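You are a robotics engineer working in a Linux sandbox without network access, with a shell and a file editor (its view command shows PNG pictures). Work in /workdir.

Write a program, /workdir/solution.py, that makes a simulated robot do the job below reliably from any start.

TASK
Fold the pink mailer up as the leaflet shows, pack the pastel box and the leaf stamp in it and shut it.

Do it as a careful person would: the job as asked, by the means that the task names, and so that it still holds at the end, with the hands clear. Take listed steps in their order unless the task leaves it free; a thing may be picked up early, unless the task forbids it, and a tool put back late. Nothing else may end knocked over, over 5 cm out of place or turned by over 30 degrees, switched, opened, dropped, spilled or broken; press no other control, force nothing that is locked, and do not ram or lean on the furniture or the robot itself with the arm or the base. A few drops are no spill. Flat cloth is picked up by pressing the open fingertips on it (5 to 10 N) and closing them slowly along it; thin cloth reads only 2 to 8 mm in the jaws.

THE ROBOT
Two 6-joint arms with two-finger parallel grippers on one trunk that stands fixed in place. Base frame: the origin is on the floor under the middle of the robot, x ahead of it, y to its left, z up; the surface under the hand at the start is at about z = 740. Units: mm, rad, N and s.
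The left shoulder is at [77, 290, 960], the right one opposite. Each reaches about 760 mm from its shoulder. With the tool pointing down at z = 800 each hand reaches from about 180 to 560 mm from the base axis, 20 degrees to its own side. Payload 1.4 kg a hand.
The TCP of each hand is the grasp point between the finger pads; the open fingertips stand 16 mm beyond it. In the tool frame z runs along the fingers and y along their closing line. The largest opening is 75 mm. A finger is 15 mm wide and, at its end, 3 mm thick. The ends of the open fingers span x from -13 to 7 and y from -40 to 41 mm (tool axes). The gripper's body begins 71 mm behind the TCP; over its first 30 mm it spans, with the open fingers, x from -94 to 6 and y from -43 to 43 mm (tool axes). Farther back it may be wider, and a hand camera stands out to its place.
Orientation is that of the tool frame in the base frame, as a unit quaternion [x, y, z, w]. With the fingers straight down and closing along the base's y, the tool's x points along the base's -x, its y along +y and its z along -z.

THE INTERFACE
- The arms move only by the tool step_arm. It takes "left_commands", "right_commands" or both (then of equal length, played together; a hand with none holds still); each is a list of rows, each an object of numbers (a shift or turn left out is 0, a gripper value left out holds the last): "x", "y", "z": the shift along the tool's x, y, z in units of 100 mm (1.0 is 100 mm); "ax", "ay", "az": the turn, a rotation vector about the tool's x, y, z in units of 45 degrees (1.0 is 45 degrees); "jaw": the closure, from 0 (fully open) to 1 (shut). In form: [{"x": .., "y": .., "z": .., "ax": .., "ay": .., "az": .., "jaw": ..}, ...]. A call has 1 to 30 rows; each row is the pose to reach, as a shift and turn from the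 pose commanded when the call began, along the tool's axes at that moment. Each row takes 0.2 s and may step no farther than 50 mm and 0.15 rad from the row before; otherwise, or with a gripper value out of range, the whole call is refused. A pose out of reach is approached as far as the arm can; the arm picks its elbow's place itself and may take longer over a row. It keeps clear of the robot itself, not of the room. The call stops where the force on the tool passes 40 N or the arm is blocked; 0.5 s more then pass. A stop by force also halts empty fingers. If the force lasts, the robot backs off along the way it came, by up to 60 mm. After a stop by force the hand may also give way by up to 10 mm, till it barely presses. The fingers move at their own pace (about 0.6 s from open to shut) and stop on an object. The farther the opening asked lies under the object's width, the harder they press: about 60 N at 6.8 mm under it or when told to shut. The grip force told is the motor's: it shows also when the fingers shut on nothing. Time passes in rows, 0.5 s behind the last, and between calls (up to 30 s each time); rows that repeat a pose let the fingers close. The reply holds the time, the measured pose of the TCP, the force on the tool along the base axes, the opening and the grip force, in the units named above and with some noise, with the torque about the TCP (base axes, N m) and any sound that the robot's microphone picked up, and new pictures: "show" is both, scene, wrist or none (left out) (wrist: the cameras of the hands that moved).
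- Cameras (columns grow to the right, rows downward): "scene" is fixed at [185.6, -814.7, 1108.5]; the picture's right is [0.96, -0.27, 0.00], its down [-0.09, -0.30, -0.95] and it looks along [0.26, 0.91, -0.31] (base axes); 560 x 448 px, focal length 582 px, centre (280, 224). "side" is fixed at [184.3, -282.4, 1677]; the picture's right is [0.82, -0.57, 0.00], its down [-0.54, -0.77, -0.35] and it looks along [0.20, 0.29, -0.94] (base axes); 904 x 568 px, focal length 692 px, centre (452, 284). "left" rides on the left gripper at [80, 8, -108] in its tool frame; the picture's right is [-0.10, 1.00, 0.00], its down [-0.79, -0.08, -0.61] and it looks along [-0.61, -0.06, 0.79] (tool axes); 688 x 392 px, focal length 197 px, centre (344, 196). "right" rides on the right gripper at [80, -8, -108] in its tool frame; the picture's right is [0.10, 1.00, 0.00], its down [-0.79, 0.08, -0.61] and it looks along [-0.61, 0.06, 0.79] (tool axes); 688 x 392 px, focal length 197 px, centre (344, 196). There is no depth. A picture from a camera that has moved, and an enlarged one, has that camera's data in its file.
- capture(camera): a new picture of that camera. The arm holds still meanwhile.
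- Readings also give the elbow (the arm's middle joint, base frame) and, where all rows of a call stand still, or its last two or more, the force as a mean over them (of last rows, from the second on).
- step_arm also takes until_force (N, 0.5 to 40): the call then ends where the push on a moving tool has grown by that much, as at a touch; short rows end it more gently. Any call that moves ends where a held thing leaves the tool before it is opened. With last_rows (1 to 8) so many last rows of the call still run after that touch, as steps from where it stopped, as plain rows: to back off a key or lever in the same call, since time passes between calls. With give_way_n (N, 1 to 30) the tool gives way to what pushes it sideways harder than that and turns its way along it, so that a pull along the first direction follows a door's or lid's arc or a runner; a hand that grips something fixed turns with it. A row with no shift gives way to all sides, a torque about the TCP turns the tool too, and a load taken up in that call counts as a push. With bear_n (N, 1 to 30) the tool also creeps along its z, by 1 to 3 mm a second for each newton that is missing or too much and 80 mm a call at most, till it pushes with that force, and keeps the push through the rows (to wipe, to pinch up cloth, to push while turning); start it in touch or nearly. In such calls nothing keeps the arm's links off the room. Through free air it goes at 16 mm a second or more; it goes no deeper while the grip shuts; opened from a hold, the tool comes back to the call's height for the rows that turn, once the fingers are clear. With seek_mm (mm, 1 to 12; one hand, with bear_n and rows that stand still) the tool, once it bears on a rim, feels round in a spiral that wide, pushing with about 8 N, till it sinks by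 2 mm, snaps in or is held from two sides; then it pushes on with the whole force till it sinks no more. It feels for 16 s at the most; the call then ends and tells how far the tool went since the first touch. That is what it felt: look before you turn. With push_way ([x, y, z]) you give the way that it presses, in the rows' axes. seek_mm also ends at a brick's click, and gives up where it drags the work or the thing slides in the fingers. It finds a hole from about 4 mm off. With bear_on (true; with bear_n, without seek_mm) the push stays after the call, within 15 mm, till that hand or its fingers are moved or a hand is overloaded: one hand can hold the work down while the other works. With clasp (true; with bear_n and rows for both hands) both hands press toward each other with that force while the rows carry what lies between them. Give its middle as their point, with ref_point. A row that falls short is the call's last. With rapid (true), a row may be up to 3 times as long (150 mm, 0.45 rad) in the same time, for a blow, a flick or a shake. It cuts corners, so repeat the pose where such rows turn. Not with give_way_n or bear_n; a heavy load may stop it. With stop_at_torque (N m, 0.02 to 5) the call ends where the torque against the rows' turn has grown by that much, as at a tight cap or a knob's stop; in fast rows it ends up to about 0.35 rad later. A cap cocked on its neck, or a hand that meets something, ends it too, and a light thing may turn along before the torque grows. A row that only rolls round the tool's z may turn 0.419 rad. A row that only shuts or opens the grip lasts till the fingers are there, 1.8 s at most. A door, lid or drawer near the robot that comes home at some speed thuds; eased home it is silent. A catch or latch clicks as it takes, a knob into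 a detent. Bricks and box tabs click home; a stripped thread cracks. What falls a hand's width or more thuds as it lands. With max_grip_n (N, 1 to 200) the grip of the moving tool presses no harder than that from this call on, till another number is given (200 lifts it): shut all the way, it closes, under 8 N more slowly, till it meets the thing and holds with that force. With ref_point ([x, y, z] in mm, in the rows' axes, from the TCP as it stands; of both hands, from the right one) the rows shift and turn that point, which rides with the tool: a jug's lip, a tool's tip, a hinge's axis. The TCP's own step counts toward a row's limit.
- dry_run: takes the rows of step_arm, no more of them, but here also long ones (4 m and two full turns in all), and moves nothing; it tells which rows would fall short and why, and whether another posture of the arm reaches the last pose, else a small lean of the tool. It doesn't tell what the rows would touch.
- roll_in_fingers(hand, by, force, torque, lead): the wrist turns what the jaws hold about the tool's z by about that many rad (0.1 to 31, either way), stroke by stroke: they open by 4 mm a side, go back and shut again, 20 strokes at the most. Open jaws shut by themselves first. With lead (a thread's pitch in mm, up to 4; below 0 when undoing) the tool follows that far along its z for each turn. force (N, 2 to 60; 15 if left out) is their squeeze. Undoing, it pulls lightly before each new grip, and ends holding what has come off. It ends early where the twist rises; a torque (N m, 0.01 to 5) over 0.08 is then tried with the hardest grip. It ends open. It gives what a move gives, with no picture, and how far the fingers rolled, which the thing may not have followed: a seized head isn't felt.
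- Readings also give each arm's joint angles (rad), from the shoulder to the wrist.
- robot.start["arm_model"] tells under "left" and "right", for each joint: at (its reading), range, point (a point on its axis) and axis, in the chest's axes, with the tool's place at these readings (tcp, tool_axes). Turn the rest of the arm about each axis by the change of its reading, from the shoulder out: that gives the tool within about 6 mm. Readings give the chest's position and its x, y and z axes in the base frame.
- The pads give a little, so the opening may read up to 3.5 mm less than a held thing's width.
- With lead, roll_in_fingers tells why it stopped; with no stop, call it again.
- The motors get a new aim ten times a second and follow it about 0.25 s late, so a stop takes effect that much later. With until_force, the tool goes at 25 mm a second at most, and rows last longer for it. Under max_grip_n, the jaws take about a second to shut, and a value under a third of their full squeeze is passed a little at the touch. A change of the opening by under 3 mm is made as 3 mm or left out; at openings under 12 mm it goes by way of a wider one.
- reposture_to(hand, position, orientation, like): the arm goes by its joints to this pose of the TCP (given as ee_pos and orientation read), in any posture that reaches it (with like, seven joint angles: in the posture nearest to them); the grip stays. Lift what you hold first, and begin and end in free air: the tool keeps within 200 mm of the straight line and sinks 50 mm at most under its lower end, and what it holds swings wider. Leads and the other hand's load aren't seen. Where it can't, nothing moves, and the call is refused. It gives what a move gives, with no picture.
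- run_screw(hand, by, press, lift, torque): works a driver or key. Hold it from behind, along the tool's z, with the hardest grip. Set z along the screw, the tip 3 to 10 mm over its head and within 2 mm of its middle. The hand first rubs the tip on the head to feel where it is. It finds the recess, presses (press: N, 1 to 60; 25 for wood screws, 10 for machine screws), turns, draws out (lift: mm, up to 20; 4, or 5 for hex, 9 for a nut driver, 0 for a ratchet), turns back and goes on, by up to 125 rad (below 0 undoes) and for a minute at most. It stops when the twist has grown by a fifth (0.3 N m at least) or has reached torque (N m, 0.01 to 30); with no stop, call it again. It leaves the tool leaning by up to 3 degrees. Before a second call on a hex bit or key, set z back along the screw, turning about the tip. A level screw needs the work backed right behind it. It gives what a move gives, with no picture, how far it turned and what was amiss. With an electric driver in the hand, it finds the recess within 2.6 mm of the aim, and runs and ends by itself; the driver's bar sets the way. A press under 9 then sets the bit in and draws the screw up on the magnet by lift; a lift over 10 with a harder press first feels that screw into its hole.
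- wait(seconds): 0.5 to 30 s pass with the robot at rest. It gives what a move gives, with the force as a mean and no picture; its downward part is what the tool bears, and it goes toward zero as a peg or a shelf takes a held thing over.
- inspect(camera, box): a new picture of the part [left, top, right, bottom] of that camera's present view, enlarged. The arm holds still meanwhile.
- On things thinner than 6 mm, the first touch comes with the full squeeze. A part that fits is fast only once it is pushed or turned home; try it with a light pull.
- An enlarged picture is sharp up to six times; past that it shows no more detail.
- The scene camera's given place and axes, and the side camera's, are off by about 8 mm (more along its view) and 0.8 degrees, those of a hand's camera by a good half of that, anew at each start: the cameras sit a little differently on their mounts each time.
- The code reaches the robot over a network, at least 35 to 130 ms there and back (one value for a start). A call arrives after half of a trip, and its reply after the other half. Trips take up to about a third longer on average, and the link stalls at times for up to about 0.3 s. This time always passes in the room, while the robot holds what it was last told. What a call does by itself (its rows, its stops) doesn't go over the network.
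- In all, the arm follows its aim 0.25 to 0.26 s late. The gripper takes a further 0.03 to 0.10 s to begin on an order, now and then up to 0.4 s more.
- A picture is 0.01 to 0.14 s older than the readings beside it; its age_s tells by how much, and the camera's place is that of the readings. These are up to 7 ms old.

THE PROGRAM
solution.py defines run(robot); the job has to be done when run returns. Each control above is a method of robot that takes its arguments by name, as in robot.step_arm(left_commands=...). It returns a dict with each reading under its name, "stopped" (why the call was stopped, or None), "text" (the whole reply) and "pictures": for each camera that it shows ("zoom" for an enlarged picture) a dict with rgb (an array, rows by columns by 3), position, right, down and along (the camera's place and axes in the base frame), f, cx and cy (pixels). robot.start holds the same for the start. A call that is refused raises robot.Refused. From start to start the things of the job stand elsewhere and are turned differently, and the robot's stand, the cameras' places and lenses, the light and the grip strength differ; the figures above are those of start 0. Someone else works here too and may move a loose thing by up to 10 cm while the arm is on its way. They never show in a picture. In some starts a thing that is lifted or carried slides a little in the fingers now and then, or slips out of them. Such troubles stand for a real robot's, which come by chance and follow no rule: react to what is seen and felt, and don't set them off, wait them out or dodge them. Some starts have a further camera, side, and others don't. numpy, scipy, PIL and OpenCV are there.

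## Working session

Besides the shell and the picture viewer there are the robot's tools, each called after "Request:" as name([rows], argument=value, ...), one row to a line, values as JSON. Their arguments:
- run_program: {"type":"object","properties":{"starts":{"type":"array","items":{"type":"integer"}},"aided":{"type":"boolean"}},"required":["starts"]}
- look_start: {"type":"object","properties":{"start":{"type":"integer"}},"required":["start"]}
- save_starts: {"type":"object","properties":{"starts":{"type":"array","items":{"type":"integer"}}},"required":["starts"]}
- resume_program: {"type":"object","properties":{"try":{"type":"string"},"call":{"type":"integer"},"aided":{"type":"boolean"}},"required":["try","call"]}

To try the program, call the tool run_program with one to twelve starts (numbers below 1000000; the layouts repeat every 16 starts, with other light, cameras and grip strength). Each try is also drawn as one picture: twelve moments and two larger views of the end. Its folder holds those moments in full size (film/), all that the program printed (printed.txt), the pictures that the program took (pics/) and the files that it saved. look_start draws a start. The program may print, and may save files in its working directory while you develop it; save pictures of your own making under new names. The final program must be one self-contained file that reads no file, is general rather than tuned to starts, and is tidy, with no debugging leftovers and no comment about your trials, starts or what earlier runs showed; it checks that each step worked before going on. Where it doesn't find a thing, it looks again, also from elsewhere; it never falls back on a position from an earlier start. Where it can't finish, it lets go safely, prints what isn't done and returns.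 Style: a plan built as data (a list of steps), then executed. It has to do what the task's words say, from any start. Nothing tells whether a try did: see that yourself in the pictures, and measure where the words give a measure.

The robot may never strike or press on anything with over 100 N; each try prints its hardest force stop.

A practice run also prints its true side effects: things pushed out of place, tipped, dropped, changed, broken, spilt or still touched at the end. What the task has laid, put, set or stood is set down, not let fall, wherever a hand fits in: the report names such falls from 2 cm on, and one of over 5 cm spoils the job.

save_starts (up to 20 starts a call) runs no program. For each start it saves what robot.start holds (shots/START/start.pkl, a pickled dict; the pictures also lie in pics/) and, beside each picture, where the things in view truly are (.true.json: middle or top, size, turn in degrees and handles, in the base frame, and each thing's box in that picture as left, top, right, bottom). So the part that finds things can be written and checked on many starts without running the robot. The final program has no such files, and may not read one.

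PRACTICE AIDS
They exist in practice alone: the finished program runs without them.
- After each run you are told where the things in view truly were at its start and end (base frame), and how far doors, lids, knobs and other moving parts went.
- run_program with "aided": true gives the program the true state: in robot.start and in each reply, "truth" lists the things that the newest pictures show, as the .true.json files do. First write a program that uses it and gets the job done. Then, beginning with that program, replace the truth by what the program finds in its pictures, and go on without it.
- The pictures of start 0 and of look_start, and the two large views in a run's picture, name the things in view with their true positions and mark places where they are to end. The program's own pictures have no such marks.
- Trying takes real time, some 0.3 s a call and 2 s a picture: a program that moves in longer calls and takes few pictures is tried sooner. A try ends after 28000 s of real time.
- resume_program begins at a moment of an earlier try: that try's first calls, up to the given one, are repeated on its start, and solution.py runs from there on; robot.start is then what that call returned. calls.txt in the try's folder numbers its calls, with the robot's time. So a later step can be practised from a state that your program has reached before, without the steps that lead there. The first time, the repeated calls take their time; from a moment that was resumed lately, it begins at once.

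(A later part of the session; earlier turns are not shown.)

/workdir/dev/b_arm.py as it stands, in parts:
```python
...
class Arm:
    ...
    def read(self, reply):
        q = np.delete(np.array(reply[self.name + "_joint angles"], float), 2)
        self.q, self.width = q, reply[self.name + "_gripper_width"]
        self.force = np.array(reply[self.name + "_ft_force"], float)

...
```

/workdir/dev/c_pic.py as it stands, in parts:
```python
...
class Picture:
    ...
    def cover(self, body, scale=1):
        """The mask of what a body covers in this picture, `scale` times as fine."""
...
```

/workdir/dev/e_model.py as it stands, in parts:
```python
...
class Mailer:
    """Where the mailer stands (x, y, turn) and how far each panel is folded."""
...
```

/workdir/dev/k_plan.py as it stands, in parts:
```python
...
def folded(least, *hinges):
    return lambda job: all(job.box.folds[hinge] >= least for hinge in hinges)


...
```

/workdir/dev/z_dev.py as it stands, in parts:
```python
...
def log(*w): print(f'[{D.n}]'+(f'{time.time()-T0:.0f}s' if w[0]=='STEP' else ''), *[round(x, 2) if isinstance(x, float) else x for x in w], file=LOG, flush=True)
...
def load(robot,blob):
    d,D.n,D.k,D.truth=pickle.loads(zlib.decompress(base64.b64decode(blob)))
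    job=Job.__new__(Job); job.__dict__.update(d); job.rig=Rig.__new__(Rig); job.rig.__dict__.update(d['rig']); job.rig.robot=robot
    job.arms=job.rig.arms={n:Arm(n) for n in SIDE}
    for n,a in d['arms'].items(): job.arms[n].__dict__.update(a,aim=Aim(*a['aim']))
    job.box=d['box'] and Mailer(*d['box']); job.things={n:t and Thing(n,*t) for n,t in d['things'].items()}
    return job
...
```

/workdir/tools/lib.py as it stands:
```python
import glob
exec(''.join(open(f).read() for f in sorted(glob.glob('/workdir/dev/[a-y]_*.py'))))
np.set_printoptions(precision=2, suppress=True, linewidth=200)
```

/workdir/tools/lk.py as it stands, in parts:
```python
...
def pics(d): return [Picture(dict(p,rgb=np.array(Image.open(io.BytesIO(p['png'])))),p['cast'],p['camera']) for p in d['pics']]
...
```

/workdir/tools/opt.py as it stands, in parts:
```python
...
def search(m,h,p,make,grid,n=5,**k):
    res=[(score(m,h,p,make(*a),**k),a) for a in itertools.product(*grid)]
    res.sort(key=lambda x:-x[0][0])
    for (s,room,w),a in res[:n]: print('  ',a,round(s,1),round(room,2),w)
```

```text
truly, parts that move: pink mailer right front ear turns from 90 (shut) to 0 (open) degrees: -0 at the start, -29.9 to 158 on the way, 89.4 at the end; pink mailer front wall turns from 90 (shut) to 0 (open) degrees: 0 at the start, 0 to 149.2 on the way, 89.3 at the end; pink mailer left front ear turns from 90 (shut) to 0 (open) degrees: -0 at the start, -29.9 to 157.4 on the way, 89.4 at the end; pink mailer left wall top turns from 90 (shut) to 0 (open) degrees: -0 at the start, -0 to 99.1 on the way, 93.9 at the end; pink mailer left inner wall turns from 90 (shut) to 0 (open) degrees: -0 at the start, -0 to 110 on the way, 85.4 at the end; pink mailer left outer wall turns from 90 (shut)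 to 0 (open) degrees: -0 at the start, -0.2 to 90.4 on the way, 89.6 at the end; pink mailer right outer wall turns from 90 (shut) to 0 (open) degrees: -0 at the start, -0.2 to 90.4 on the way, 89.6 at the end; pink mailer right wall top turns from 90 (shut) to 0 (open) degrees: -0 at the start, -0 to 98.3 on the way, 93.7 at the end

start 26: the program ran to its end; ended at 1219 s after 507 calls; force stops 0; side effects: none; picture: runs/078_start26/film.png
truly, at the start (base frame, mm): pink mailer middle [381.0, -99.0, 741.0], turned -71.0 degrees; pastel box middle [464.0, 224.0, 749.0], turned 102.0 degrees; pink mailer inside top [385.0, -97.0, 743.0], turned -71.0 degrees; leaf stamp middle [415.0, -385.0, 749.0], turned 61.0 degrees; pink mailer left inner wall middle [321.0, 77.0, 741.0], turned to -0.0 degrees (shut 90.0, open 0.0); pink mailer left wall top middle [331.0, 46.0, 741.0], turned to -0.0 degrees (shut 90.0, open 0.0); pink mailer left outer wall middle [342.0, 14.0, 741.0], turned to -0.0 degrees (shut 90.0, open 0.0); pink mailer left back ear middle [422.0, 29.0, 741.0], turned to 0.0 degrees (shut 90.0, open 0.0); pink mailer left front ear middle [270.0, -23.0, 741.0], turned to -0.0 degrees (shut 90.0, open 0.0); pink mailer left lid wing middle [502.0, 48.0, 741.0], turned to 0.0 degrees (shut 90.0, open 0.0); yellow t-shirt middle [472.0, -623.0, 762.0], its own corners (two of the hem, then the upper outer ends) [[421.0, -630.0, 745.0], [440.0, -621.0, 742.0], [510.0, -680.0, 741.0], [388.0, -545.0, 741.0]], the middle of its top edge [520.0, -579.0, 742.0], 22% lying open; pink mailer back wall middle [459.0, -72.0, 741.0], turned to -0.0 degrees (shut 90.0, open 0.0); pink mailer front wall middle [304.0, -125.0, 741.0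], turned to 0.0 degrees (shut 90.0, open 0.0); pink mailer lid middle [535.0, -46.0, 741.0], turned to -0.0 degrees (shut 90.0, open 0.0); pink mailer tuck flap middle [607.0, -21.0, 741.0], turned to -0.0 degrees (shut 90.0, open 0.0); pink mailer right back ear middle [492.0, -174.0, 741.0], turned to 0.0 degrees (shut 90.0, open 0.0)
truly, at the end (base frame, mm): pink mailer middle [361.0, 4.0, 741.0], turned -89.0 degrees; pastel box middle [359.0, 14.0, 752.0], turned 91.0 degrees; pink mailer inside top [365.0, 4.0, 743.0], turned -89.0 degrees; leaf stamp middle [358.0, -8.0, 770.0], turned 91.0 degrees; pink mailer right wall top middle [362.0, -82.0, 802.0], turned to 94.1 degrees (shut 90.0, open 0.0); pink mailer left wall top middle [359.0, 89.0, 802.0], turned to 93.4 degrees (shut 90.0, open 0.0); pink mailer right outer wall middle [363.0, -85.0, 772.0], turned to 89.6 degrees (shut 90.0, open 0.0); pink mailer right front ear middle [333.0, -82.0, 771.0], turned to 89.4 degrees (shut 90.0, open 0.0); pink mailer left outer wall middle [359.0, 92.0, 772.0], turned to 89.6 degrees (shut 90.0, open 0.0); pink mailer right inner wall middle [362.0, -78.0, 772.0], turned to 85.2 degrees (shut 90.0, open 0.0); pink mailer left front ear middle [329.0, 88.0, 771.0], turned to 89.4 degrees (shut 90.0, open 0.0); pink mailer right lid wing middle [363.0, -72.0, 778.0], turned to 94.1 degrees (shut 90.0, open 0.0); pink mailer left inner wall middle [359.0, 85.0, 772.0], turned to 85.9 degrees (shut 90.0, open 0.0); pink mailer left lid wing middle [360.0, 79.0, 778.0], turned to 93.9 degrees (shut 90.0, open 0.0); pink mailer right back ear middle [391.0, -81.0, 770.0], turned to 89.5 degrees (shut 90.0, open 0.0); pink mailer left back ear middle [387.0, 89.0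, 770.0], turned to 89.5 degrees (shut 90.0, open 0.0)
truly, parts that move: pink mailer left inner wall turns from 90 (shut) to 0 (open) degrees: -0 at the start, -0 to 110.3 on the way, 85.9 at the end; pink mailer left wall top turns from 90 (shut) to 0 (open) degrees: -0 at the start, -0 to 99.1 on the way, 93.4 at the end; pink mailer left outer wall turns from 90 (shut) to 0 (open) degrees: -0 at the start, -0.2 to 90.4 on the way, 89.6 at the end; pink mailer left back ear turns from 90 (shut) to 0 (open) degrees: 0 at the start, -30.1 to 152.6 on the way, 89.5 at the end; pink mailer left front ear turns from 90 (shut) to 0 (open) degrees: -0 at the start, -25.1 to 159.1 on the way, 89.4 at the end; pink mailer left lid wing turns from 90 (shut) to 0 (open) degrees: 0 at the start, 0 to 166.8 on the way, 93.9 at the end; pink mailer back wall turns from 90 (shut) to 0 (open) degrees: -0 at the start, -0.1 to 148.9 on the way, 91.2 at the end; pink mailer front wall turns from 90 (shut) to 0 (open) degrees: 0 at the start, 0 to 147.3 on the way, 89.2 at the end
```

```bash
cd /workdir; mkdir -p old/v078; cp dev/*.py old/v078/; ./op 'TROUBLE|END|LOOK failed' 078 150; echo; for d in runs/078*; do echo -n "${d#runs/078_start}: "; grep STEP $d/log.txt | awk '{print $3 substr($4,1,2)}' | uniq -c | awk '{printf "%s%s ", $2, ($1>1?"x"$1:"")}'; echo; done; for d in runs/078*; do grep LOOK $d/log.txt | tail -2 | grep -oE ' (L|T)=[-+0-9]+' | paste -sd' '; done | paste -sd'|'
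```

```text
16 [241] TROUBLE stopped in row 2 (left hand): the force on the tool passed its limit at 40 N (the readings are from after the stop); the commanded po
16 [569] END ok 1536s
17 [538] END ok 1408s
18 [500] END ok 1400s
20 [422] TROUBLE the pastel box is not in the fingers
20 [533] END ok 1419s
21 [411] TROUBLE the pastel box has slid in the fingers
21 [521] END ok 1365s
22 [516] END ok 1468s
24 [80] TROUBLE the pastel box has slid in the fingers
24 [541] END ok 1430s
26 [507] END ok 1347s
27 [512] END ok 1370s
28 [516] END FAILED 16 not done
29 [522] END ok 1355s
30 [61] TROUBLE the views of the flat mailer disagree
30 [286] END FAILED 3 stopped in row 3 (left hand): the force on the tool passed its limit at 40 N (the readings are from after the stop); the command

16: 0ca 1ma 1sqx2 1ca 2rax2 3dr 3ra 4se 5dr 5se 6fo 7fo 8sq 9ro 10dr 10ro 11dr 11fo 12fo 13fo 14dr 14pa 15pa 16sh 
17: 0ca 1ma 1sq 1ca 2rax3 3dr 3ra 4se 5dr 5se 6fo 7fo 8sq 9ro 10dr 10ro 11dr 11fo 12fo 13fo 14pa 15pa 16sh 
18: 0ca 1ma 1sq 1ca 2ra 3dr 3ra 4se 5dr 5se 6fo 7fo 8sq 9ro 10dr 10ro 11dr 11fo 12fo 13fo 14pa 15pa 16sh 
20: 0ca 1ma 1sq 1ca 2ra 3dr 3ra 4se 5dr 5se 6fo 7fo 8sq 9ro 10ma 10ro 11dr 11fo 12fo 13fo 14pax2 15pa 16sh 
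21: 0ca 1ma 1sq 1ca 2ra 3dr 3ra 4se 5se 6fo 7fo 8sq 9ro 10ro 11fo 12dr 12fo 13fo 14pax2 15pa 16sh 
22: 0ca 1ma 1sqx3 1ca 2ra 3ra 4se 5dr 5se 6fo 7fo 8sq 9dr 9ro 10ro 11dr 11fo 12fo 13fo 14pa 15pa 16sh 
24: 0ca 1max2 1sq 1ca 2rax2 3dr 3ra 4se 5dr 5se 6fo 7fo 8sq 9ro 10dr 10ro 11dr 11fo 12fo 13fo 14pa 15pa 16sh 
26: 0ca 1ma 1sq 1ca 2ra 3dr 3ra 4se 5dr 5se 6fo 7fo 8sq 9ro 10dr 10ro 11dr 11fo 12fo 13fo 14pa 15pa 16sh 
27: 0ca 1ma 1sqx2 1ca 2ra 3dr 3ra 4se 5dr 5se 6fo 7fo 8sq 9dr 9ro 10ro 11dr 11fo 12fo 13fo 14pa 15pa 16sh 
28: 0ca 1sq 1ca 2ra 3dr 3ra 4se 5dr 5se 6fo 7fo 8sq 9ro 10dr 10ro 11dr 11fo 12fo 13fo 14pa 15pa 16shx3 
29: 0ca 1ma 1sqx3 1ca 2ra 3dr 3ra 4se 5dr 5se 6fo 7fo 8sq 9ro 10dr 10ro 11dr 11fo 12fo 13fo 14pa 15pa 16sh 
30: 0cax2 1ma 1sqx2 1ca 2ra 3dr 3ra 
 L=91+0  T=89-1  L=91-3  T=89+5| L=91+0  T=88-0  L=91-3  T=88+6| L=91+0  T=88-0  L=91-3  T=88+3| L=91-1  T=89-1  L=91-2  T=89+2| L=90+2  T=90-2  L=90+0  T=90+1| L=91+1  T=89-1  L=91-2  T=89+2| L=90-0  T=89-1  L=90-3  T=89+2| L=91+0  T=89-1  L=91-3  T=89+5| L=91+0  T=89-1  L=91-3  T=89+5| L=91+0  T=89-1  L=91-6  T=89+5| L=91-1  T=89-1  L=91-2  T=89+5|
```

```bash
cd /workdir; grep -E 'STEP|CAL|LOOK|TROUBLE|TEXT|END' runs/078_start30/log.txt | cut -c1-190 | sed -E 's/  +/ /g'
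```

```text
[0]1s STEP 0 calibrate on the flat mailer
[44] CAL [307.4 84.4 -9.5] rays 0 views 18 misfit [ 0.6 1.4 31.1]
[56] CAL [310.6 74.4 -11.4] rays 2 views 20 misfit [ 1.1 2.5 30.8]
[61] LOOK 309,75,-11 err [-7. 0.1 -0.4] 4s
[61] TROUBLE the views of the flat mailer disagree
[65]142s STEP 0 calibrate on the flat mailer
[109] CAL [309.8 76.2 -11.4] rays 0 views 18 misfit [0.6 1. 1.4]
[121] CAL [309.3 76.5 -11.4] rays 2 views 20 misfit [1. 1.4 2.5]
[126] LOOK 309,77,-11 err [-6.9 2.2 -0.4] 2s
[129] LOOK 309,77,-11 err [-6.8 2.1 -0.4] 1s
[129]269s STEP 1 make room
[152] LOOK 309,77,-11 err [-6.9 1.7 -0.5] 1s
[152]317s STEP 1 square the flat mailer up
[162] LOOK 308,-41,-24 err [-7.2 -0. 0.1] 2s
[162]343s STEP 1 square the flat mailer up
[172] LOOK 308,-62,-30 err [-7.4 0.5 -0.1] 7s
[172]372s STEP 1 calibrate at the workplace
[216] CAL [309. -60.2 -30.1] rays 0 views 18 misfit [0.6 1.1 2.4]
[228] CAL [308.2 -60.5 -30.2] rays 2 views 20 misfit [1.1 1.9 2.6]
[233] LOOK 309,-60,-30 err [-6.4 1.8 -0.1] 2s
[236] LOOK 308,-60,-30 err [-6.6 1.6 -0.2] 3s
[236]500s STEP 2 raise the front wall
[265] LOOK 300,-64,-34 err [-6.6 1.4 -0.1] F=70-1 3s
[265]571s STEP 3 draw the mailer to its workplace
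[274] LOOK 301,6,-3 err [-6.2 2.1 -0.1] F=70+2 2s
[274]595s STEP 3 raise the back wall
[286] TEXT stopped in row 3 (left hand): the force on the tool passed its limit at 40 N (the readings are from after the stop); the commanded pose is now the measured one
[286] END FAILED 3 stopped in row 3 (left hand): the force on the tool passed its limit at 40 N (the readings are from after the stop); the commanded pose is now the measured one
```

```bash
cd /workdir; awk '/STEP 3 draw/{f=1} f' runs/078_start30/log.txt | cut -c1-150 | sed -E 's/  +/ /g'; tail -n 8 runs/078_start30/calls.txt | cut -c1-200; echo; grep -A22 'STEP 3 raise' runs/078_start20/log.txt | cut -c1-130 | sed -E 's/  +/ /g' | head -16;  grep -E 'LOOK' runs/078_start20/log.txt | sed -n 5,9p | cut -c1-100
```

```text
[265]571s STEP 3 draw the mailer to its workplace
[266] grip_front 7 | L -64,43,25 m -2,-1,0 f 0,0,0 w47.7
[267] grip_front 8 M312,-68,-35,0 F=89 | L -48,43,26 m 4,-1,1 f 0,0,1 w2.3
[268] drag_mailer 6 M302,-2,-1,1 | L -108,57,28 m 1,0,3 f 1,-1,-2 w2.3
[269] let_go 4 M304,-1,-1,0 F=75 | L -51,45,27 m 0,1,2 f 0,-1,-2 w24.3
[270] park 11 M307,4,-3,0 F=70 | L 21,200,130 m 0,0,0 f 0,0,-1
[274] LOOK 301,6,-3 err [-6.2 2.1 -0.1] F=70+2 2s
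[274]595s STEP 3 raise the back wall
[275] grip_front 7 | L -62,49,8 m -1,-1,0 f 0,0,1 w44.5
[276] grip_front 8 M310,4,-3,0 F=90 | L -50,48,8 m 1,-2,0 f 0,0,0 w2.3
[277] raise_back 4 | R 75,-54,5 m 1,-4,-1 f 0,1,-16 F18
[278] raise_back 9 M364,2,-5,90 F=19 B=90 | L 60,50,108 m -25,0,9 f 4,-1,-2 w2.3
[280] raise_back 11 M338,4,-4,60 F=38 B=60 | L 7,50,97 m -2,0,1 f 1,-1,-2 w2.3
[281] raise_back 12 M340,5,-4,58 F=40 B=57 | R 91,-219,120 m 1,1,0 f 0,-1,1
[282] raise_back 14 M310,4,-3,0 F=89 B=44 | L -50,50,7 m 1,0,-1 f 0,0,-8 w2.3
[283] raise_back 15 M311,4,-4,3 F=126 | L -44,50,12 m 3,0,5 f 1,0,-6 w2.5
[284] raise_back 16 M311,6,-2,0 F=77 | L -52,50,8 m 2,0,0 f -1,1,-5 w2.3
[286] TEXT stopped in row 3 (left hand): the force on the tool passed its limit at 40 N (the readings are from after the stop); the commanded pose is 
[286] let_go 4 F=71 | L -48,49,10 m 6,-1,2 f 0,-1,-2 w17.1
[286] END FAILED 3 stopped in row 3 (left hand): the force on the tool passed its limit at 40 N (the readings are from after the stop); the commanded 
[291] FINAL M310,5,-3,0 P353,379,749,86,0 L359,-368,749,90,0 lt=0 lo=0 li=-0 lfe=0 lbe=0 rt=0 ri=-0 ro=0 F=71 rfe=0 B=43 lw=0 rbe=0 L=0 T=0 rw=0
284 560.0 s step_arm
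285 563.0 s step_arm
286 564.3 s step_arm
287 565.1 s reposture_to
288 571.3 s step_arm
289 572.1 s reposture_to
290 572.9 s reposture_to
291 573.7 s reposture_to

[202]448s STEP 3 raise the back wall
[203] grip_front 7 | L -63,50,7 m -3,0,-1 f 0,1,3 w43.9
[204] grip_front 8 F=90 | L -54,49,8 m -2,-1,0 f 0,1,2 w2.3
[205] raise_back 4 | R 74,-55,5 m 0,-5,-1 f 0,1,-15 F20
[206] raise_back 9 M362,-5,-6,90 F=19 B=90 | L 58,50,109 m -27,0,9 f 4,-1,-1 w2.3
[208] raise_back 11 M336,-2,-6,59 F=39 B=59 | L 3,51,96 m -6,1,0 f 1,0,0 w2.3
[209] raise_back 12 M341,-2,-4,58 B=57 | R 90,-220,119 m 0,0,-1 f 0,0,0
[210] raise_back 14 M312,-2,-4,0 F=89 B=44 | L -52,50,6 m 0,0,-2 f 0,1,-5 w2.3
[211] raise_back 15 M312,-2,-5,2 F=128 B=42 | L -45,51,9 m 2,1,3 f 1,-1,-7 w2.5
[212] raise_back 16 M313,6,1,0 F=80 | L -56,53,6 m -2,3,-1 f 0,0,-7 w2.3
[214] let_go 4 M309,4,-2,0 F=72 | L -56,48,9 m -2,-2,2 f 2,-2,-4 w24.1
[218] LOOK 302,10,0 err [-7.4 6.4 1.7] F=72+2 B=42+0 4s
[218]528s STEP 4 set the back wall upright
[219] hold_strip 3 | L -13,145,0 m -8,4,-6 f 0,2,-17 w68.2 F21
[220] set_back 15 | R 182,-45,88 m -1,0,0 f 0,0,0
[221] set_back 16 lbe=-3 B=137 rbe=-2 | R 13,-45,43 m -13,0,4 f -1,1,-5
[161] LOOK 311,-59,-28 err [-4.4  7.4  2. ] 4s
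[164] LOOK 310,-59,-28 err [-4.6  7.3  2. ] 2s
[193] LOOK 311,-57,-29 err [-4.5  6.5  1.3] F=71-0 5s
[202] LOOK 301,6,-2 err [-6.7  7.6  1.8] F=71+2 2s
[218] LOOK 302,10,0 err [-7.4  6.4  1.7] F=72+2 B=42+0 4s
```

```bash
cd /workdir; f=$(ls runs/078_start28/look_*.pkl | tail -1); g=$(ls runs/078_start17/look_*.pkl | tail -1); python3 tools/lk.py show o $f $g; grep -B9 -A1 'passed its limit' runs/078_start16/log.txt | head -11 | cut -c1-130 | sed -E 's/  +/ /g'
```

```text
[7.9 2.9 0.9] L=91-6 T=89+5 lfe=89-6 li=85+4 rfe=89-5 rw=95+5 rt=94-3 ri=86+3
[-4.6  1.6 -0.3] L=91-3 T=88+6 lfe=89-4 lbe=90-7 lw=94-4 lo=90+3 li=86+3 rfe=89-5 rbe=90-4 rw=93+4 ri=85+4
[226] raise_front 14 M358,3,2,0 | L -52,49,1 m -6,1,-1 f 1,0,-12 w64.8
[227] raise_front 15 F=33 | L -53,50,3 m -7,1,0 f 1,0,-15 w59.1 F18
[228] raise_front 17 F=59 | L -51,50,5 m -6,1,2 f 2,0,-17 w56.3 F18
[230] raise_front 20 F=30 | L -51,48,8 m -7,0,6 f 0,0,-2 w74.9
[231] raise_front 21 M361,3,2,0 | L -44,50,7 m -2,2,-1 f 0,0,1 w74.9
[236] raise_front 13 | L -47,48,2 m -3,0,0 f 1,0,-11 w74.5
[237] raise_front 14 M358,3,2,0 | L -55,48,1 m -3,1,-1 f 1,0,-12 w52.1
[238] raise_front 15 M356,3,2,0 F=100 | L -56,49,3 m 8,1,-8 f -1,0,-13 w7.3
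[239] raise_front 17 M371,16,8,4 lo=4 lfe=-5 lbe=4 F=120 lw=3 | L -44,56,5 m 1,8,0 f 4,-3,-8 w2.4 F23
[241] TEXT stopped in row 2 (left hand): the force on the tool passed its limit at 40 N (the readings are from after the stop); th
[241] raise_front 20 M371,18,8,0 lo=1 lfe=-1 lbe=1 F=93 | L -43,59,6 m 18,10,-8 f -1,-7,-9 w32.5
```

View /workdir/v/a.png

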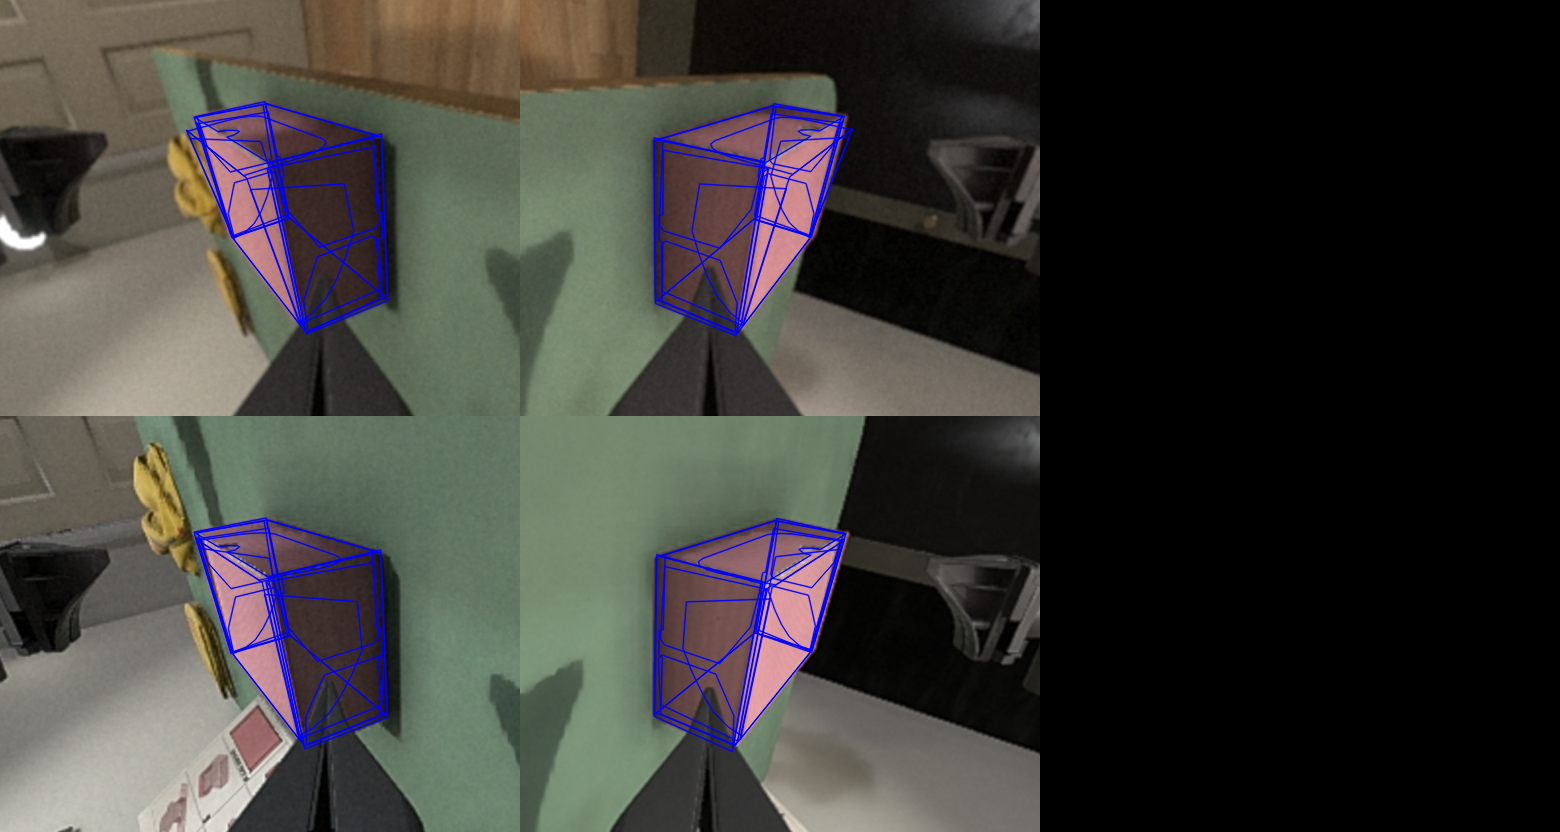

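```bash
cd /workdir; cat > /tmp/sh.py <<'EOF'
import sys; sys.argv=['','x']
exec(open('/workdir/tools/lk.py').read().split("if __name__")[0])
for d in sorted(glob.glob('runs/078*')):
    F=[f for f in sorted(glob.glob(d+'/look_*.pkl'))[-6:] if len(pickle.load(open(f,'rb'))['pics'])==2 and pickle.load(open(f,'rb'))['box'][1]['lid']>60]
    for f in F:
        D=pickle.load(open(f,'rb')); b=Mailer(*D['box']); out=[]
        for p in pics(D):
            for a,c in ((88,80),(86,78),(89,83)):
                shut,ajar=(p.cover(b.folded({'lid':l,'tuck':179-l}))>0 for l in (a,c)); m=ajar&~shut
                out.append(f'{p.pink[m].mean():.2f}({m.sum()})')
        print(d[-2:],*out)
EOF
python3 /tmp/sh.py; for s in 17 24; do echo == $s; awk '/STEP 2/{f=1} /STEP 3/{f=0} f' runs/078_start$s/log.txt | grep -E 'STEP|LOOK|front (14|15|17)' | sed -E 's/  +/ /g; s/raise_front//' | cut -c1-90 | head -40; done
```

```text
16 0.00(245) 0.00(270) 0.00(145) 0.33(199) 0.21(252) 0.58(95)
17 0.00(199) 0.00(263) 0.00(102) 0.25(214) 0.06(238) 0.39(126)
18 0.00(239) 0.00(286) 0.00(138) 0.16(279) 0.05(315) 0.28(161)
20 0.00(251) 0.00(263) 0.00(152) 0.33(238) 0.20(288) 0.46(152)
21 0.00(254) 0.00(267) 0.00(157) 0.34(313) 0.14(320) 0.55(185)
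22 0.00(261) 0.00(306) 0.00(133) 0.15(197) 0.08(270) 0.25(102)
24 0.00(197) 0.00(269) 0.00(104) 0.21(252) 0.12(300) 0.33(153)
26 0.00(212) 0.00(289) 0.00(112) 0.32(238) 0.21(290) 0.55(119)
27 0.00(165) 0.00(255) 0.00(65) 0.40(230) 0.30(288) 0.61(130)
28 0.00(199) 0.00(279) 0.00(102) 0.35(256) 0.23(304) 0.61(123)
28 0.00(208) 0.00(289) 0.00(99) 0.39(231) 0.28(286) 0.61(131)
28 0.00(237) 0.00(292) 0.00(103) 0.33(284) 0.21(317) 0.53(144)
29 0.00(196) 0.00(261) 0.00(100) 0.18(244) 0.06(295) 0.31(146)
== 17
[164]352s STEP 2 raise the front wall
[172]  14 M340,-65,-28,0 | R -51,51,2 m -5,3,0 f 1,0,-11 w65.1
[173]  15 | R -54,49,4 m 1,1,-4 f 0,-1,-14 w40.3
[174]  17 M336,-64,-28,0 | R -55,46,5 m 4,-2,-12 f 0,-2,-12
[182] LOOK 339,-65,-28 err [-2.3 0.5 -0.2] F=0-1 2s
[182]387s STEP 2 raise the front wall
[190]  14 | R -51,47,2 m -5,-1,0 f 1,0,-10 w64.5
[191]  15 | R -53,46,3 m 0,-2,-3 f 0,-1,-15 w43.7
[192]  17 M336,-63,-28,0 | R -56,43,4 m 3,-5,-13 f 0,-1,-13
[200] LOOK 342,-64,-29 err [-2.8 0.9 0.3] F=0-1 4s
[200]427s STEP 2 raise the front wall
[208]  14 M343,-64,-29,0 | R -51,49,2 m -5,1,-1 f 1,0,-11 w64.5
[209]  15 F=23 | R -53,48,4 m -6,0,0 f 1,-1,-15 w57.4
[210]  17 F=45 | R -51,46,4 m -7,-2,1 f 1,0,-17 w57.0 F21
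[219]  14 M345,-64,-29,0 | R -54,52,1 m -4,3,-1 f 1,0,-11 w54.9
[220]  15 F=56 | R -51,51,4 m -4,3,0 f 1,-1,-14 w48.0
[221]  17 F=108 | R -47,50,5 m 5,2,-7 f 0,-2,-13 w22.0 F18
[229] LOOK 342,-63,-29 err [-3. 0.7 0.1] F=71-1 4s
== 24
[190]404s STEP 2 raise the front wall
[198]  14 M374,-5,-1,0 | L -50,48,1 m -4,0,-1 f 1,0,-12 w65.1
[199]  15 F=4 | L -55,50,3 m 0,2,-4 f 0,0,-16 w39.7
[200]  17 M370,-3,-1,0 | L -57,51,4 m 2,3,-13 f 1,0,-13
[208] LOOK 381,-3,-1 err [5.3 2.7 0.3] F=4-1 3s
[208]442s STEP 2 raise the front wall
[216]  14 | L -52,47,1 m -5,-1,-2 f 1,0,-12 w62.1
[217]  15 F=30 | L -53,48,3 m -7,-1,0 f 1,0,-17 w57.2
[218]  17 F=56 | L -50,48,5 m -5,-1,2 f 2,0,-16 w56.4 F19
[223]  14 M376,-8,-4,0 | L -52,48,1 m 0,1,-1 f 0,0,-12 w50.8
[224]  15 F=90 | L -49,48,3 m 9,0,-6 f -1,-1,-12 w18.1
[225]  17 M390,4,2,3 lt=2 lfe=-2 lo=3 F=116 lbe=3 lw=2 | L -38,55,4 m 12,7,-3 f 4,-3,-4 w2
[233] LOOK 393,5,4 err [5.3 2.7 0. ] F=66+1 3s
```

```bash
cd /workdir; for s in 20 21 24; do echo == $s; grep -B9 -A6 'TROUBLE' runs/078_start$s/log.txt | sed -E 's/  +/ /g' | cut -c1-110; done; ./op 'FIND in' 078 | awk '{print $1,$2,$5,$7,$8,$9,$10,$11,$12}' | grep -E 'None' 
```

```text
== 20
[410]1143s STEP 14 pack the pastel box
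[411] hover_over 5 | L 159,279,71 m 0,-3,1 f 0,0,0 w75.1
[412] FIND pastel box 513,284,90 err [-14. 11.6] 1.7
[413] hold_rim 4 | R 12,-82,77 m 0,0,-1 f 0,0,0
[414] hold_rim 5 | R 12,-84,63 m 0,-1,-5 f 0,0,-14
[415] carry 4 P592,259,749,84,0 | L 159,278,35 m 0,-3,0 f 0,0,0 w75.1
[420] carry 6 | L 158,281,10 m -1,0,0 f 0,0,0 w65.0
[421] carry 9 | L 157,281,7 m -1,1,-3 f 0,0,1
[422] carry 18 | L 158,281,18 m -1,0,-2 f 0,0,1
[422] TROUBLE the pastel box is not in the fingers
[424] let_go 4 | L 158,280,18 m 0,-1,0 f 0,0,0 w22.0
[432] LOOK 356,1,0 err [-6.8 8.9 1.4] lbe=89-3 rfe=89-4 rw=96+4 ri=85+4 2s
[433] packed 5 | L -31,0,114 m -1,0,-1 f 0,0,0 w20.9
[434] FIND in pastel box None
[435] packed 7 | L -39,169,136 m 1,-1,1 f 0,0,0 w20.9
[436]1195s STEP 14 pack the pastel box
== 21
[395] carry 4 | L 124,402,37 m 0,0,2 f 0,0,0 w74.9
[400] carry 6 | L 127,402,14 m 3,0,4 f 0,0,-2 w64.8
[401] carry 9 P538,398,749,110,0 | L 126,402,12 m 2,0,2 f 0,0,-1 w51.5
[402] carry 18 P534,398,751,110,1 | L 123,401,13 m -1,-1,-7 f 0,0,2 w51.5
[403] carry 18 P366,199,759,90,0 | L -46,201,21 m -1,1,-1 f 0,0,1 w51.5
[404] carry 18 P362,200,826,90,1 | L -51,202,86 m -6,2,-4 f 0,0,3 w51.5
[405] carry 18 P365,16,824,90,1 | L -43,19,86 m -3,4,-4 f 0,0,2 w51.5
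[406] carry 18 P405,9,821,90,1 | L -4,11,83 m -4,3,-5 f 0,0,3 w51.5
[411] FIND in pastel box 414,23,90 err [12.5 14.1] 0.0
[411] TROUBLE the pastel box has slid in the fingers
[414] recover 6 P532,395,749,110,1 L=-26 T=75 | L 121,400,12 m -3,-3,2 f 0,0,0 w51.5
[415] let_go 4 | L 120,400,9 m -4,-3,-1 f 0,0,0 w73.4
[423] LOOK 416,2,0 err [8.8 6.6 0.4] L=-26+4 lfe=89-5 lbe=89-4 rbe=89-3 2s
[424] packed 5 | L -32,2,114 m -2,2,-1 f 0,0,1 w19.1
[425] FIND in pastel box None
[426] packed 7 | L -38,170,137 m 2,0,2 f 0,0,0 w19.1
== 24
[64]160s STEP 1 make room
[65] hover_over 5 | L 45,280,69 m 1,1,-1 f 0,0,0 w74.8
[66] FIND pastel box 475,234,173 err [4.6 2.8] -0.3
[67] carry 4 | L 42,280,34 m -1,-1,-1 f 0,0,0 w74.8
[72] carry 6 | L 39,281,8 m -4,1,-2 f 0,0,0 w64.8
[73] carry 9 | L 37,282,4 m -6,2,-6 f 0,0,1 w51.6
[74] carry 18 P474,232,761,172,0 | L 40,282,16 m -3,2,-4 f 0,0,1 w51.6
[75] carry 18 P511,250,763,90,1 | L 82,309,18 m -1,-1,-2 f 0,0,1 w51.6
[80] FIND in pastel box 516,244,90 err [ 3. -6.] 1.0
[80] TROUBLE the pastel box has slid in the fingers
[82] recover 6 P473,229,752,172,1 | L 40,279,7 m -3,-1,-3 f 0,0,1 w51.6
[83] let_go 4 P473,229,749,172,0 | L 40,279,7 m -3,-1,-3 f 0,0,2 w73.2
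[90] LOOK 408,-42,-5 err [4.2 1.7 0.4] 2s
[90]198s STEP 1 make room
[91] hover_over 5 | L 45,281,70 m 1,1,0 f 0,0,0 w74.8
[92] FIND pastel box 477,232,172 err [4.3 2.7] 0.4
20 [434] pastel None     
21 [425] pastel None     
```

```bash
cd /workdir; python3 - <<'EOF'
import glob,re
for d in sorted(glob.glob('runs/07[478]*')):
    L=open(d+'/log.txt').read().split('\n'); o=1 if '078' in d[:8] else 0
    for i,l in enumerate(L):
        if 'STEP 2 raise' in l:
            g=[x for x in L[i+1:i+8] if 'raise_front' in x][:4]
            if len(g)<4 or any('STEP' in x or 'TROUBLE' in x for x in L[i+1:i+5]): continue
            f=lambda x: re.search(r'\| [LR] (\S+)',x).group(1)+' '+(re.search(r'w[\d.]+$|w[\d.]+ ',x) or [''])[0]
            F=re.search(r'F=(\d+)',g[3]); print(d[5:8],d[14:],f(g[1]),'|',f(g[2]),'|',f(g[3]),'F',F and F.group(1), 'M' if ' M' in g[2] else '')
EOF
```

```text
074 1 -46,47,2 w74.5 | -51,47,1 w64.1 | -64,50,4 w25.9 F 4 
074 11 -46,49,1 w74.7 | -53,48,1 w60.8 | -53,49,2 w58.0  F 23 
074 13 -50,46,1 w75.0 | -55,46,1 w60.1 | -53,47,3 w58.0 F 24 M
074 2 -47,50,2 w74.7 | -52,50,0 w64.6 | -54,51,2 w59.1  F 24 
074 5 -46,47,3 w74.6 | -51,47,2 w64.0 | -64,46,3 w18.1 F 4 
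074 5 -45,48,3 w74.6 | -50,48,2 w64.2 | -54,49,3 w57.7 F 31 
074 6 -47,50,2 w74.8 | -51,50,1 w65.1 | -56,51,4 w57.1  F 24 M
074 6 -49,49,2 w74.6 | -53,50,1 w62.0 | -54,49,4 w57.4  F 32 M
077 0 -47,50,2 w74.5 | -52,50,1 w64.4 | -59,52,4 w43.0 F 4 M
077 0 -47,47,2 w74.5 | -53,48,1 w61.9 | -54,49,4 w57.4  F 32 
077 10 -46,48,2 w74.8 | -51,48,0 w64.7 | -54,49,3 w42.2  F None 
077 10 -46,48,1 w74.8 | -51,48,1 w64.2 | -57,49,3 w45.5  F 4 
077 10 -48,47,2 w74.6 | -54,48,1 w61.4 | -54,49,3 w58.4  F 30 
077 12 -47,50,1 w74.8 | -50,49,1 w64.3 | -51,50,3 w61.2  F 24 M
077 12 -48,50,2 w74.8 | -51,50,1 w64.3 | -53,50,4 w57.1  F 32 M
077 15 -47,48,2 w74.7 | -56,48,1 w57.9 | -53,48,4 w57.3  F 24 
077 3 -48,48,1 w74.6 | -51,49,0 w64.6 | -55,49,4 w57.0 F 24 M
077 5 -45,48,2 w74.6 | -52,48,1 w64.2 | -55,48,3 w57.0  F 23 M
077 5 -46,46,3 w74.6 | -52,47,1 w61.6 | -53,47,3 w56.4  F 38 
077 7 -48,47,2 w74.5 | -53,48,0 w63.8 | -55,49,1 w59.0  F 23 M
077 8 -46,47,2 w74.4 | -53,48,1 w60.4 | -59,48,4 w28.1 F None 
077 8 -46,48,1 w74.7 | -53,48,1 w61.6 | -53,48,3 w57.9  F 24 M
077 9 -49,47,2 w74.6 | -51,47,2 w64.8 | -51,49,4 w61.5  F 24 
078 16 -48,48,1 w74.5 | -52,48,1 w64.8 | -53,49,3 w61.2  F 25 M
078 16 -47,48,2 w74.2 | -52,49,1 w64.8 | -53,50,3 w59.1  F 33 M
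078 17 -45,51,3 w74.7 | -51,51,2 w65.1 | -54,49,4 w40.3 F None M
078 17 -46,47,2 w74.7 | -51,47,2 w64.5 | -53,46,3 w43.7 F None 
078 17 -46,50,3 w74.7 | -51,49,2 w64.5 | -53,48,4 w57.4 F 23 M
078 18 -46,47,1 w74.4 | -52,48,0 w63.6 | -53,48,2 w58.6 F 24 M
078 20 -46,46,1 w74.7 | -49,46,1 w67.3 | -50,45,3 w61.7 F 24 M
078 21 -47,48,2 w74.9 | -54,48,1 w60.8 | -52,48,3 w59.0  F 24 
078 22 -47,49,2 w74.6 | -50,50,1 w65.8 | -50,50,4 w62.7  F 25 M
078 24 -47,48,1 w74.8 | -50,48,1 w65.1 | -55,50,3 w39.7 F 4 M
078 24 -47,47,2 w74.8 | -52,47,1 w62.1 | -53,48,3 w57.2 F 30 
078 26 -50,48,1 w74.9 | -54,48,1 w62.4 | -55,49,3 w59.0  F 24 M
078 27 -46,46,3 w74.7 | -53,46,1 w61.7 | -55,47,3 w56.9  F 24 
078 28 -46,48,2 w74.5 | -50,49,1 w64.7 | -51,49,3 w61.6 F 25 
078 29 -46,48,2 w74.8 | -50,48,2 w65.1 | -54,50,3 w58.9  F 24 M
078 30 -47,48,2 w74.7 | -51,47,2 w65.5 | -56,45,4 w57.8 F 24 M
```

```bash
cd /workdir; head -22 runs/078_start30/log.txt | cut -c1-120 | sed -E 's/  +/ /g'; ./op 'CAL.*rays 2' 078 | awk '{print $1,$(NF-2),$(NF-1),$NF}' | tr -d '[]' | paste -sd'|' | sed 's/misfit//g'; cat dev/d_flat.py
```

```text
[0]1s STEP 0 calibrate on the flat mailer
[44] CAL [307.4 84.4 -9.5] rays 0 views 18 misfit [ 0.6 1.4 31.1]
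[45] touch_blank 6 | L 332,79,25 m 0,-1,0 f 0,0,0
[47] touch_blank 9 | L 331,79,0 m -1,-1,9 f 1,-1,-6
[49] touch_blank 11 | L 331,80,89 m -1,0,-1 f 0,0,0
[51] touch_blank 6 | R 332,81,28 m 0,1,3 f 0,0,-1
[53] touch_blank 9 | R 332,81,0 m 0,1,9 f 1,1,-4
[55] touch_blank 11 | R 330,80,87 m -2,-1,-3 f 0,0,1
[56] CAL [310.6 74.4 -11.4] rays 2 views 20 misfit [ 1.1 2.5 30.8]
[61] LOOK 309,75,-11 err [-7. 0.1 -0.4] 4s
[61] TROUBLE the views of the flat mailer disagree
[65]142s STEP 0 calibrate on the flat mailer
[109] CAL [309.8 76.2 -11.4] rays 0 views 18 misfit [0.6 1. 1.4]
[110] touch_blank 6 | L 335,71,26 m 0,0,1 f 0,0,0
[112] touch_blank 9 | L 334,71,0 m 0,-1,9 f 1,-1,-6
[114] touch_blank 11 | L 333,72,88 m -1,1,-2 f 0,0,1
[116] touch_blank 6 | R 335,71,25 m 1,0,0 f 0,0,0
[118] touch_blank 9 | R 334,71,1 m 0,0,10 f 1,1,-4
[120] touch_blank 11 | R 334,71,90 m -1,0,0 f 0,0,0
[121] CAL [309.3 76.5 -11.4] rays 2 views 20 misfit [1. 1.4 2.5]
[126] LOOK 309,77,-11 err [-6.9 2.2 -0.4] 2s
[126] FIND pastel box 346,380,86 err [-6.8 0.9] 0.5
16 1.4 2. |17 1.6 2. |17 1. 1.9 2.5|18 0.9 1.4 1.7|20 1.2 1.6 2.1|20 0.9 1.6 2.1|21 0.7 1.2 1.5|21 0.8 1.3 1.7|22 0.7 1.7 1.9|22 0.9 1.7 2.2|24 1.3 2. |24 0.9 1.5 1.9|26 0.7 1.3 2.2|26 1. 1.7 2.1|27 0.8 1.2 1.6|27 1.2 2. |28 0.8 1.3 2.1|28 0.8 1.1 2.1|29 0.8 1.3 1.9|29 0.8 1.3 1.7|30 1.1 2.5 30.8|30 1. 1.4 2.5|30 1.1 1.9 2.6
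# ----------------------------------------------------------------------------------------------
# The flat blank: finding it, and calibrating the cameras and the arms on its outline
# ----------------------------------------------------------------------------------------------
# The mailer's frame: origin on the table under the middle of its floor, u to the lid, v to the left.
CARD = 3.0
HALF_OUTLINE = [
    (-101.7, 0), (-103.2, 5.5), (-107.2, 9.5), (-112.5, 11), (-112.5, 85.6), (-110.7, 85.6),
    (-109, 108), (-95, 133), (-58, 133), (-54.8, 130), (-54.8, 92), (-53, 92), (-53, 150.3),
    (-49, 150.3), (-46, 215.7), (-9.5, 215.7), (-8, 218.5), (8, 218.5), (9.5, 215.7), (46, 215.7),
    (49, 150.3), (53, 150.3), (53, 92), (54.8, 92), (54.8, 130), (58, 133), (95, 133), (109, 108),
    (110.7, 85.6), (112.7, 85.6), (112.7, 78), (115, 78), (116.5, 88), (122, 100), (131, 110),
    (143, 120), (157.5, 129.5), (188, 129.5), (206, 78), (212.7, 78), (212.7, 73), (245, 73),
    (253.5, 71.3), (260.7, 66.5), (265.5, 59.4), (267.2, 51)]
OUTLINE = np.array(HALF_OUTLINE + [(u, -v) for u, v in HALF_OUTLINE[:0:-1]])
RIM, RIM_WAY = along_edges(OUTLINE)
MAP_CORNER, MAP_STEP, MAP_SIZE = vec(-100, -700), 4.0, (300, 350)


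def find_blank(pictures, near=None):
    """Rough pose (x, y, turn) of the flat blank, and the share of it that was seen to fit."""
    votes = sum(p.from_above(p.pink * 1.0 - p.green, MAP_CORNER, MAP_SIZE, MAP_STEP, TABLE + CARD)
                for p in pictures).clip(-1, 1)
    turns = np.arange(-90, 91, 3) if near is None else near[2] + np.arange(-12, 13, 2)
    share, cell, turn = best_match(votes, MAP_STEP, OUTLINE, turns, 20)
    return vec(*(MAP_CORNER + MAP_STEP * np.array(cell)), turn), share


def fit_camera(picture, pose, reaches=(25, 15, 8, 5, 3, 3)):
    """The camera pose that lays the outline of the flat blank (at `pose`) on the picture.
    Returns place, axes, the weight matrix of the fit and the number of points that agree."""
    turn = rz(pose[2] * DEG)
    X = np.c_[RIM, np.zeros(len(RIM))] @ turn.T + vec(pose[0], pose[1], 0)
    way = np.c_[RIM_WAY, np.zeros(len(RIM))] @ turn.T
    out = np.cross([0, 0, 1], way)
    p, R = picture.p, picture.R
    for reach in reaches:
        X[:, 2] = TABLE + np.where(((p - X) * out).sum(1) > 0, 0.3, CARD - 0.3)
        xy = picture.project(X, p, R)
        normal = unit(picture.project(X + way, p, R) - xy) @ [[0, -1], [1, 0]]
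        normal *= np.sign(((picture.project(X + out, p, R) - xy) * normal).sum(1))[:, None]
        offset, seen = picture.rims(xy, normal, reach)
        seen &= (X - p) @ R[:, 2] > 20
        if seen.sum() < 30:
            return p, R, np.zeros((6, 6)), 0
        found = (xy + normal * offset[:, None])[seen]

        def gaps(d):
            return ((picture.project(X[seen], p + d[:3], rot(d[3:] * DEG) @ R) - found)
                    * normal[seen]).sum(1)

        for _ in range(4):
            r = gaps(np.zeros(6))
            J = np.array([gaps(0.01 * e) - r for e in np.eye(6)]).T / 0.01
            weight = 1 / (1 + (r / max(0.5, reach / 4)) ** 2)
            H = J.T @ (J * weight[:, None])
            d = -np.linalg.solve(H + 0.01 * np.eye(6), J.T @ (weight * r))
            p, R = p + d[:3], rot(d[3:] * DEG) @ R
    return p, R, H, int((np.abs(r) < 1).sum())


def placed(pose):
    """Origin and axes of the mailer's frame at a pose (x, y, turn)."""
    return vec(pose[0], pose[1], TABLE), rz(pose[2] * DEG)


def camera_on_blank(picture, near):
    """The camera's place and axes in the frame of the flat blank, or None."""
    pose, share = find_blank([picture], near)
    if share < 0.2:
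        return None
    p, R, weights, agree = fit_camera(picture, pose)
    if agree < 90 or np.linalg.eigvalsh(weights)[0] < (0.1 if picture.camera in SIDE else 0):
        return None
    origin, axes = placed(pose)
    return axes.T @ (p - origin), axes.T @ R


def fingertip_ray(picture, name):
    """The direction (camera axes) of the shut fingers' tip, from an enlarged picture of it over
    the card; None if it isn't clear."""
    axes = LENS[name][1]
    red = cv2.GaussianBlur(picture.smooth[..., 0] - picture.smooth[..., 1], (0, 0), 1.2)
    card, finger = cv2.dilate(red, np.ones((17, 17))), cv2.erode(red, np.ones((17, 17)))
    dark = (red < 15) | ((finger < 15) & (red < (card + finger) / 2))
    dark = cv2.morphologyEx((dark & ~picture.green).astype(np.uint8), cv2.MORPH_OPEN, np.ones((7, 7)))
    count, labels, stats, _ = cv2.connectedComponentsWithStats(dark)
    if count < 2:
        return None
    y, x = np.nonzero(labels == 1 + stats[1:, cv2.CC_STAT_AREA].argmax())
    rays = np.c_[(np.c_[x, y] - picture.c) / picture.f, np.ones(len(x))] @ axes.T
    outward, across = (rays[:, :2] / rays[:, 2:]).T
    cap = across[outward > outward.max() - 0.012]
    if not 0.02 < np.ptp(cap) < 0.06:
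        return None
    return unit(axes.T @ vec(outward.max(), cap.mean(), 1))


def fit_arms(arms, pose, views, rays, touches):
    """Both arms' errors and the blank's pose, from views (hand, joints, way, camera place, axes),
    fingertip rays by hand, and touches on the card (hand, joints, way).
    Returns the pose and each view's misfit at the fingertips (mm)."""
    def errors(x, name):
        return x[3:].reshape(2, -1)[0 if name == "left" else 1]

    def view_gaps(x):
        origin, axes = placed(x[:3])
        rows = []
        for name, q, way, p, R in views:
            place, lens = LENS[name]
            p0, R0 = arms[name].lens_at(q, way, errors(x, name))
            at_tip = origin + axes @ p - p0 + (axes @ R - R0) @ lens.T @ (TCP_TO_TIP - place)
            rows.append(np.r_[at_tip / 0.5, rotvec(axes @ R @ R0.T) / (0.12 * DEG)])
        return np.array(rows)

    def gaps(x):
        rows = [view_gaps(x).ravel(), x[3:] / np.tile(Arm.SPREAD, 2)]
        for name, ray in rays.items():
            e, (place, lens) = errors(x, name), LENS[name]
            rows.append(np.cross(rot(e[14:17] * DEG) @ lens @ ray, TIP_CORNER - place - e[11:14]) / 0.2)
        for name, q, way in touches:
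            p, R = arms[name].tip_at(q, way, errors(x, name))
            rows.append([(p[2] - tip_depth(R) - TABLE - CARD) / 0.15])
        return np.concatenate(rows)

    x = least_squares(gaps, np.r_[pose, arms["left"].errors, arms["right"].errors], max_nfev=8).x
    x = least_squares(gaps, x, loss="soft_l1", f_scale=2.0, max_nfev=15).x
    for name, arm in arms.items():
        arm.correct(errors(x, name))
    return x[:3], 0.5 * np.linalg.norm(view_gaps(x)[:, :3], axis=1)
```

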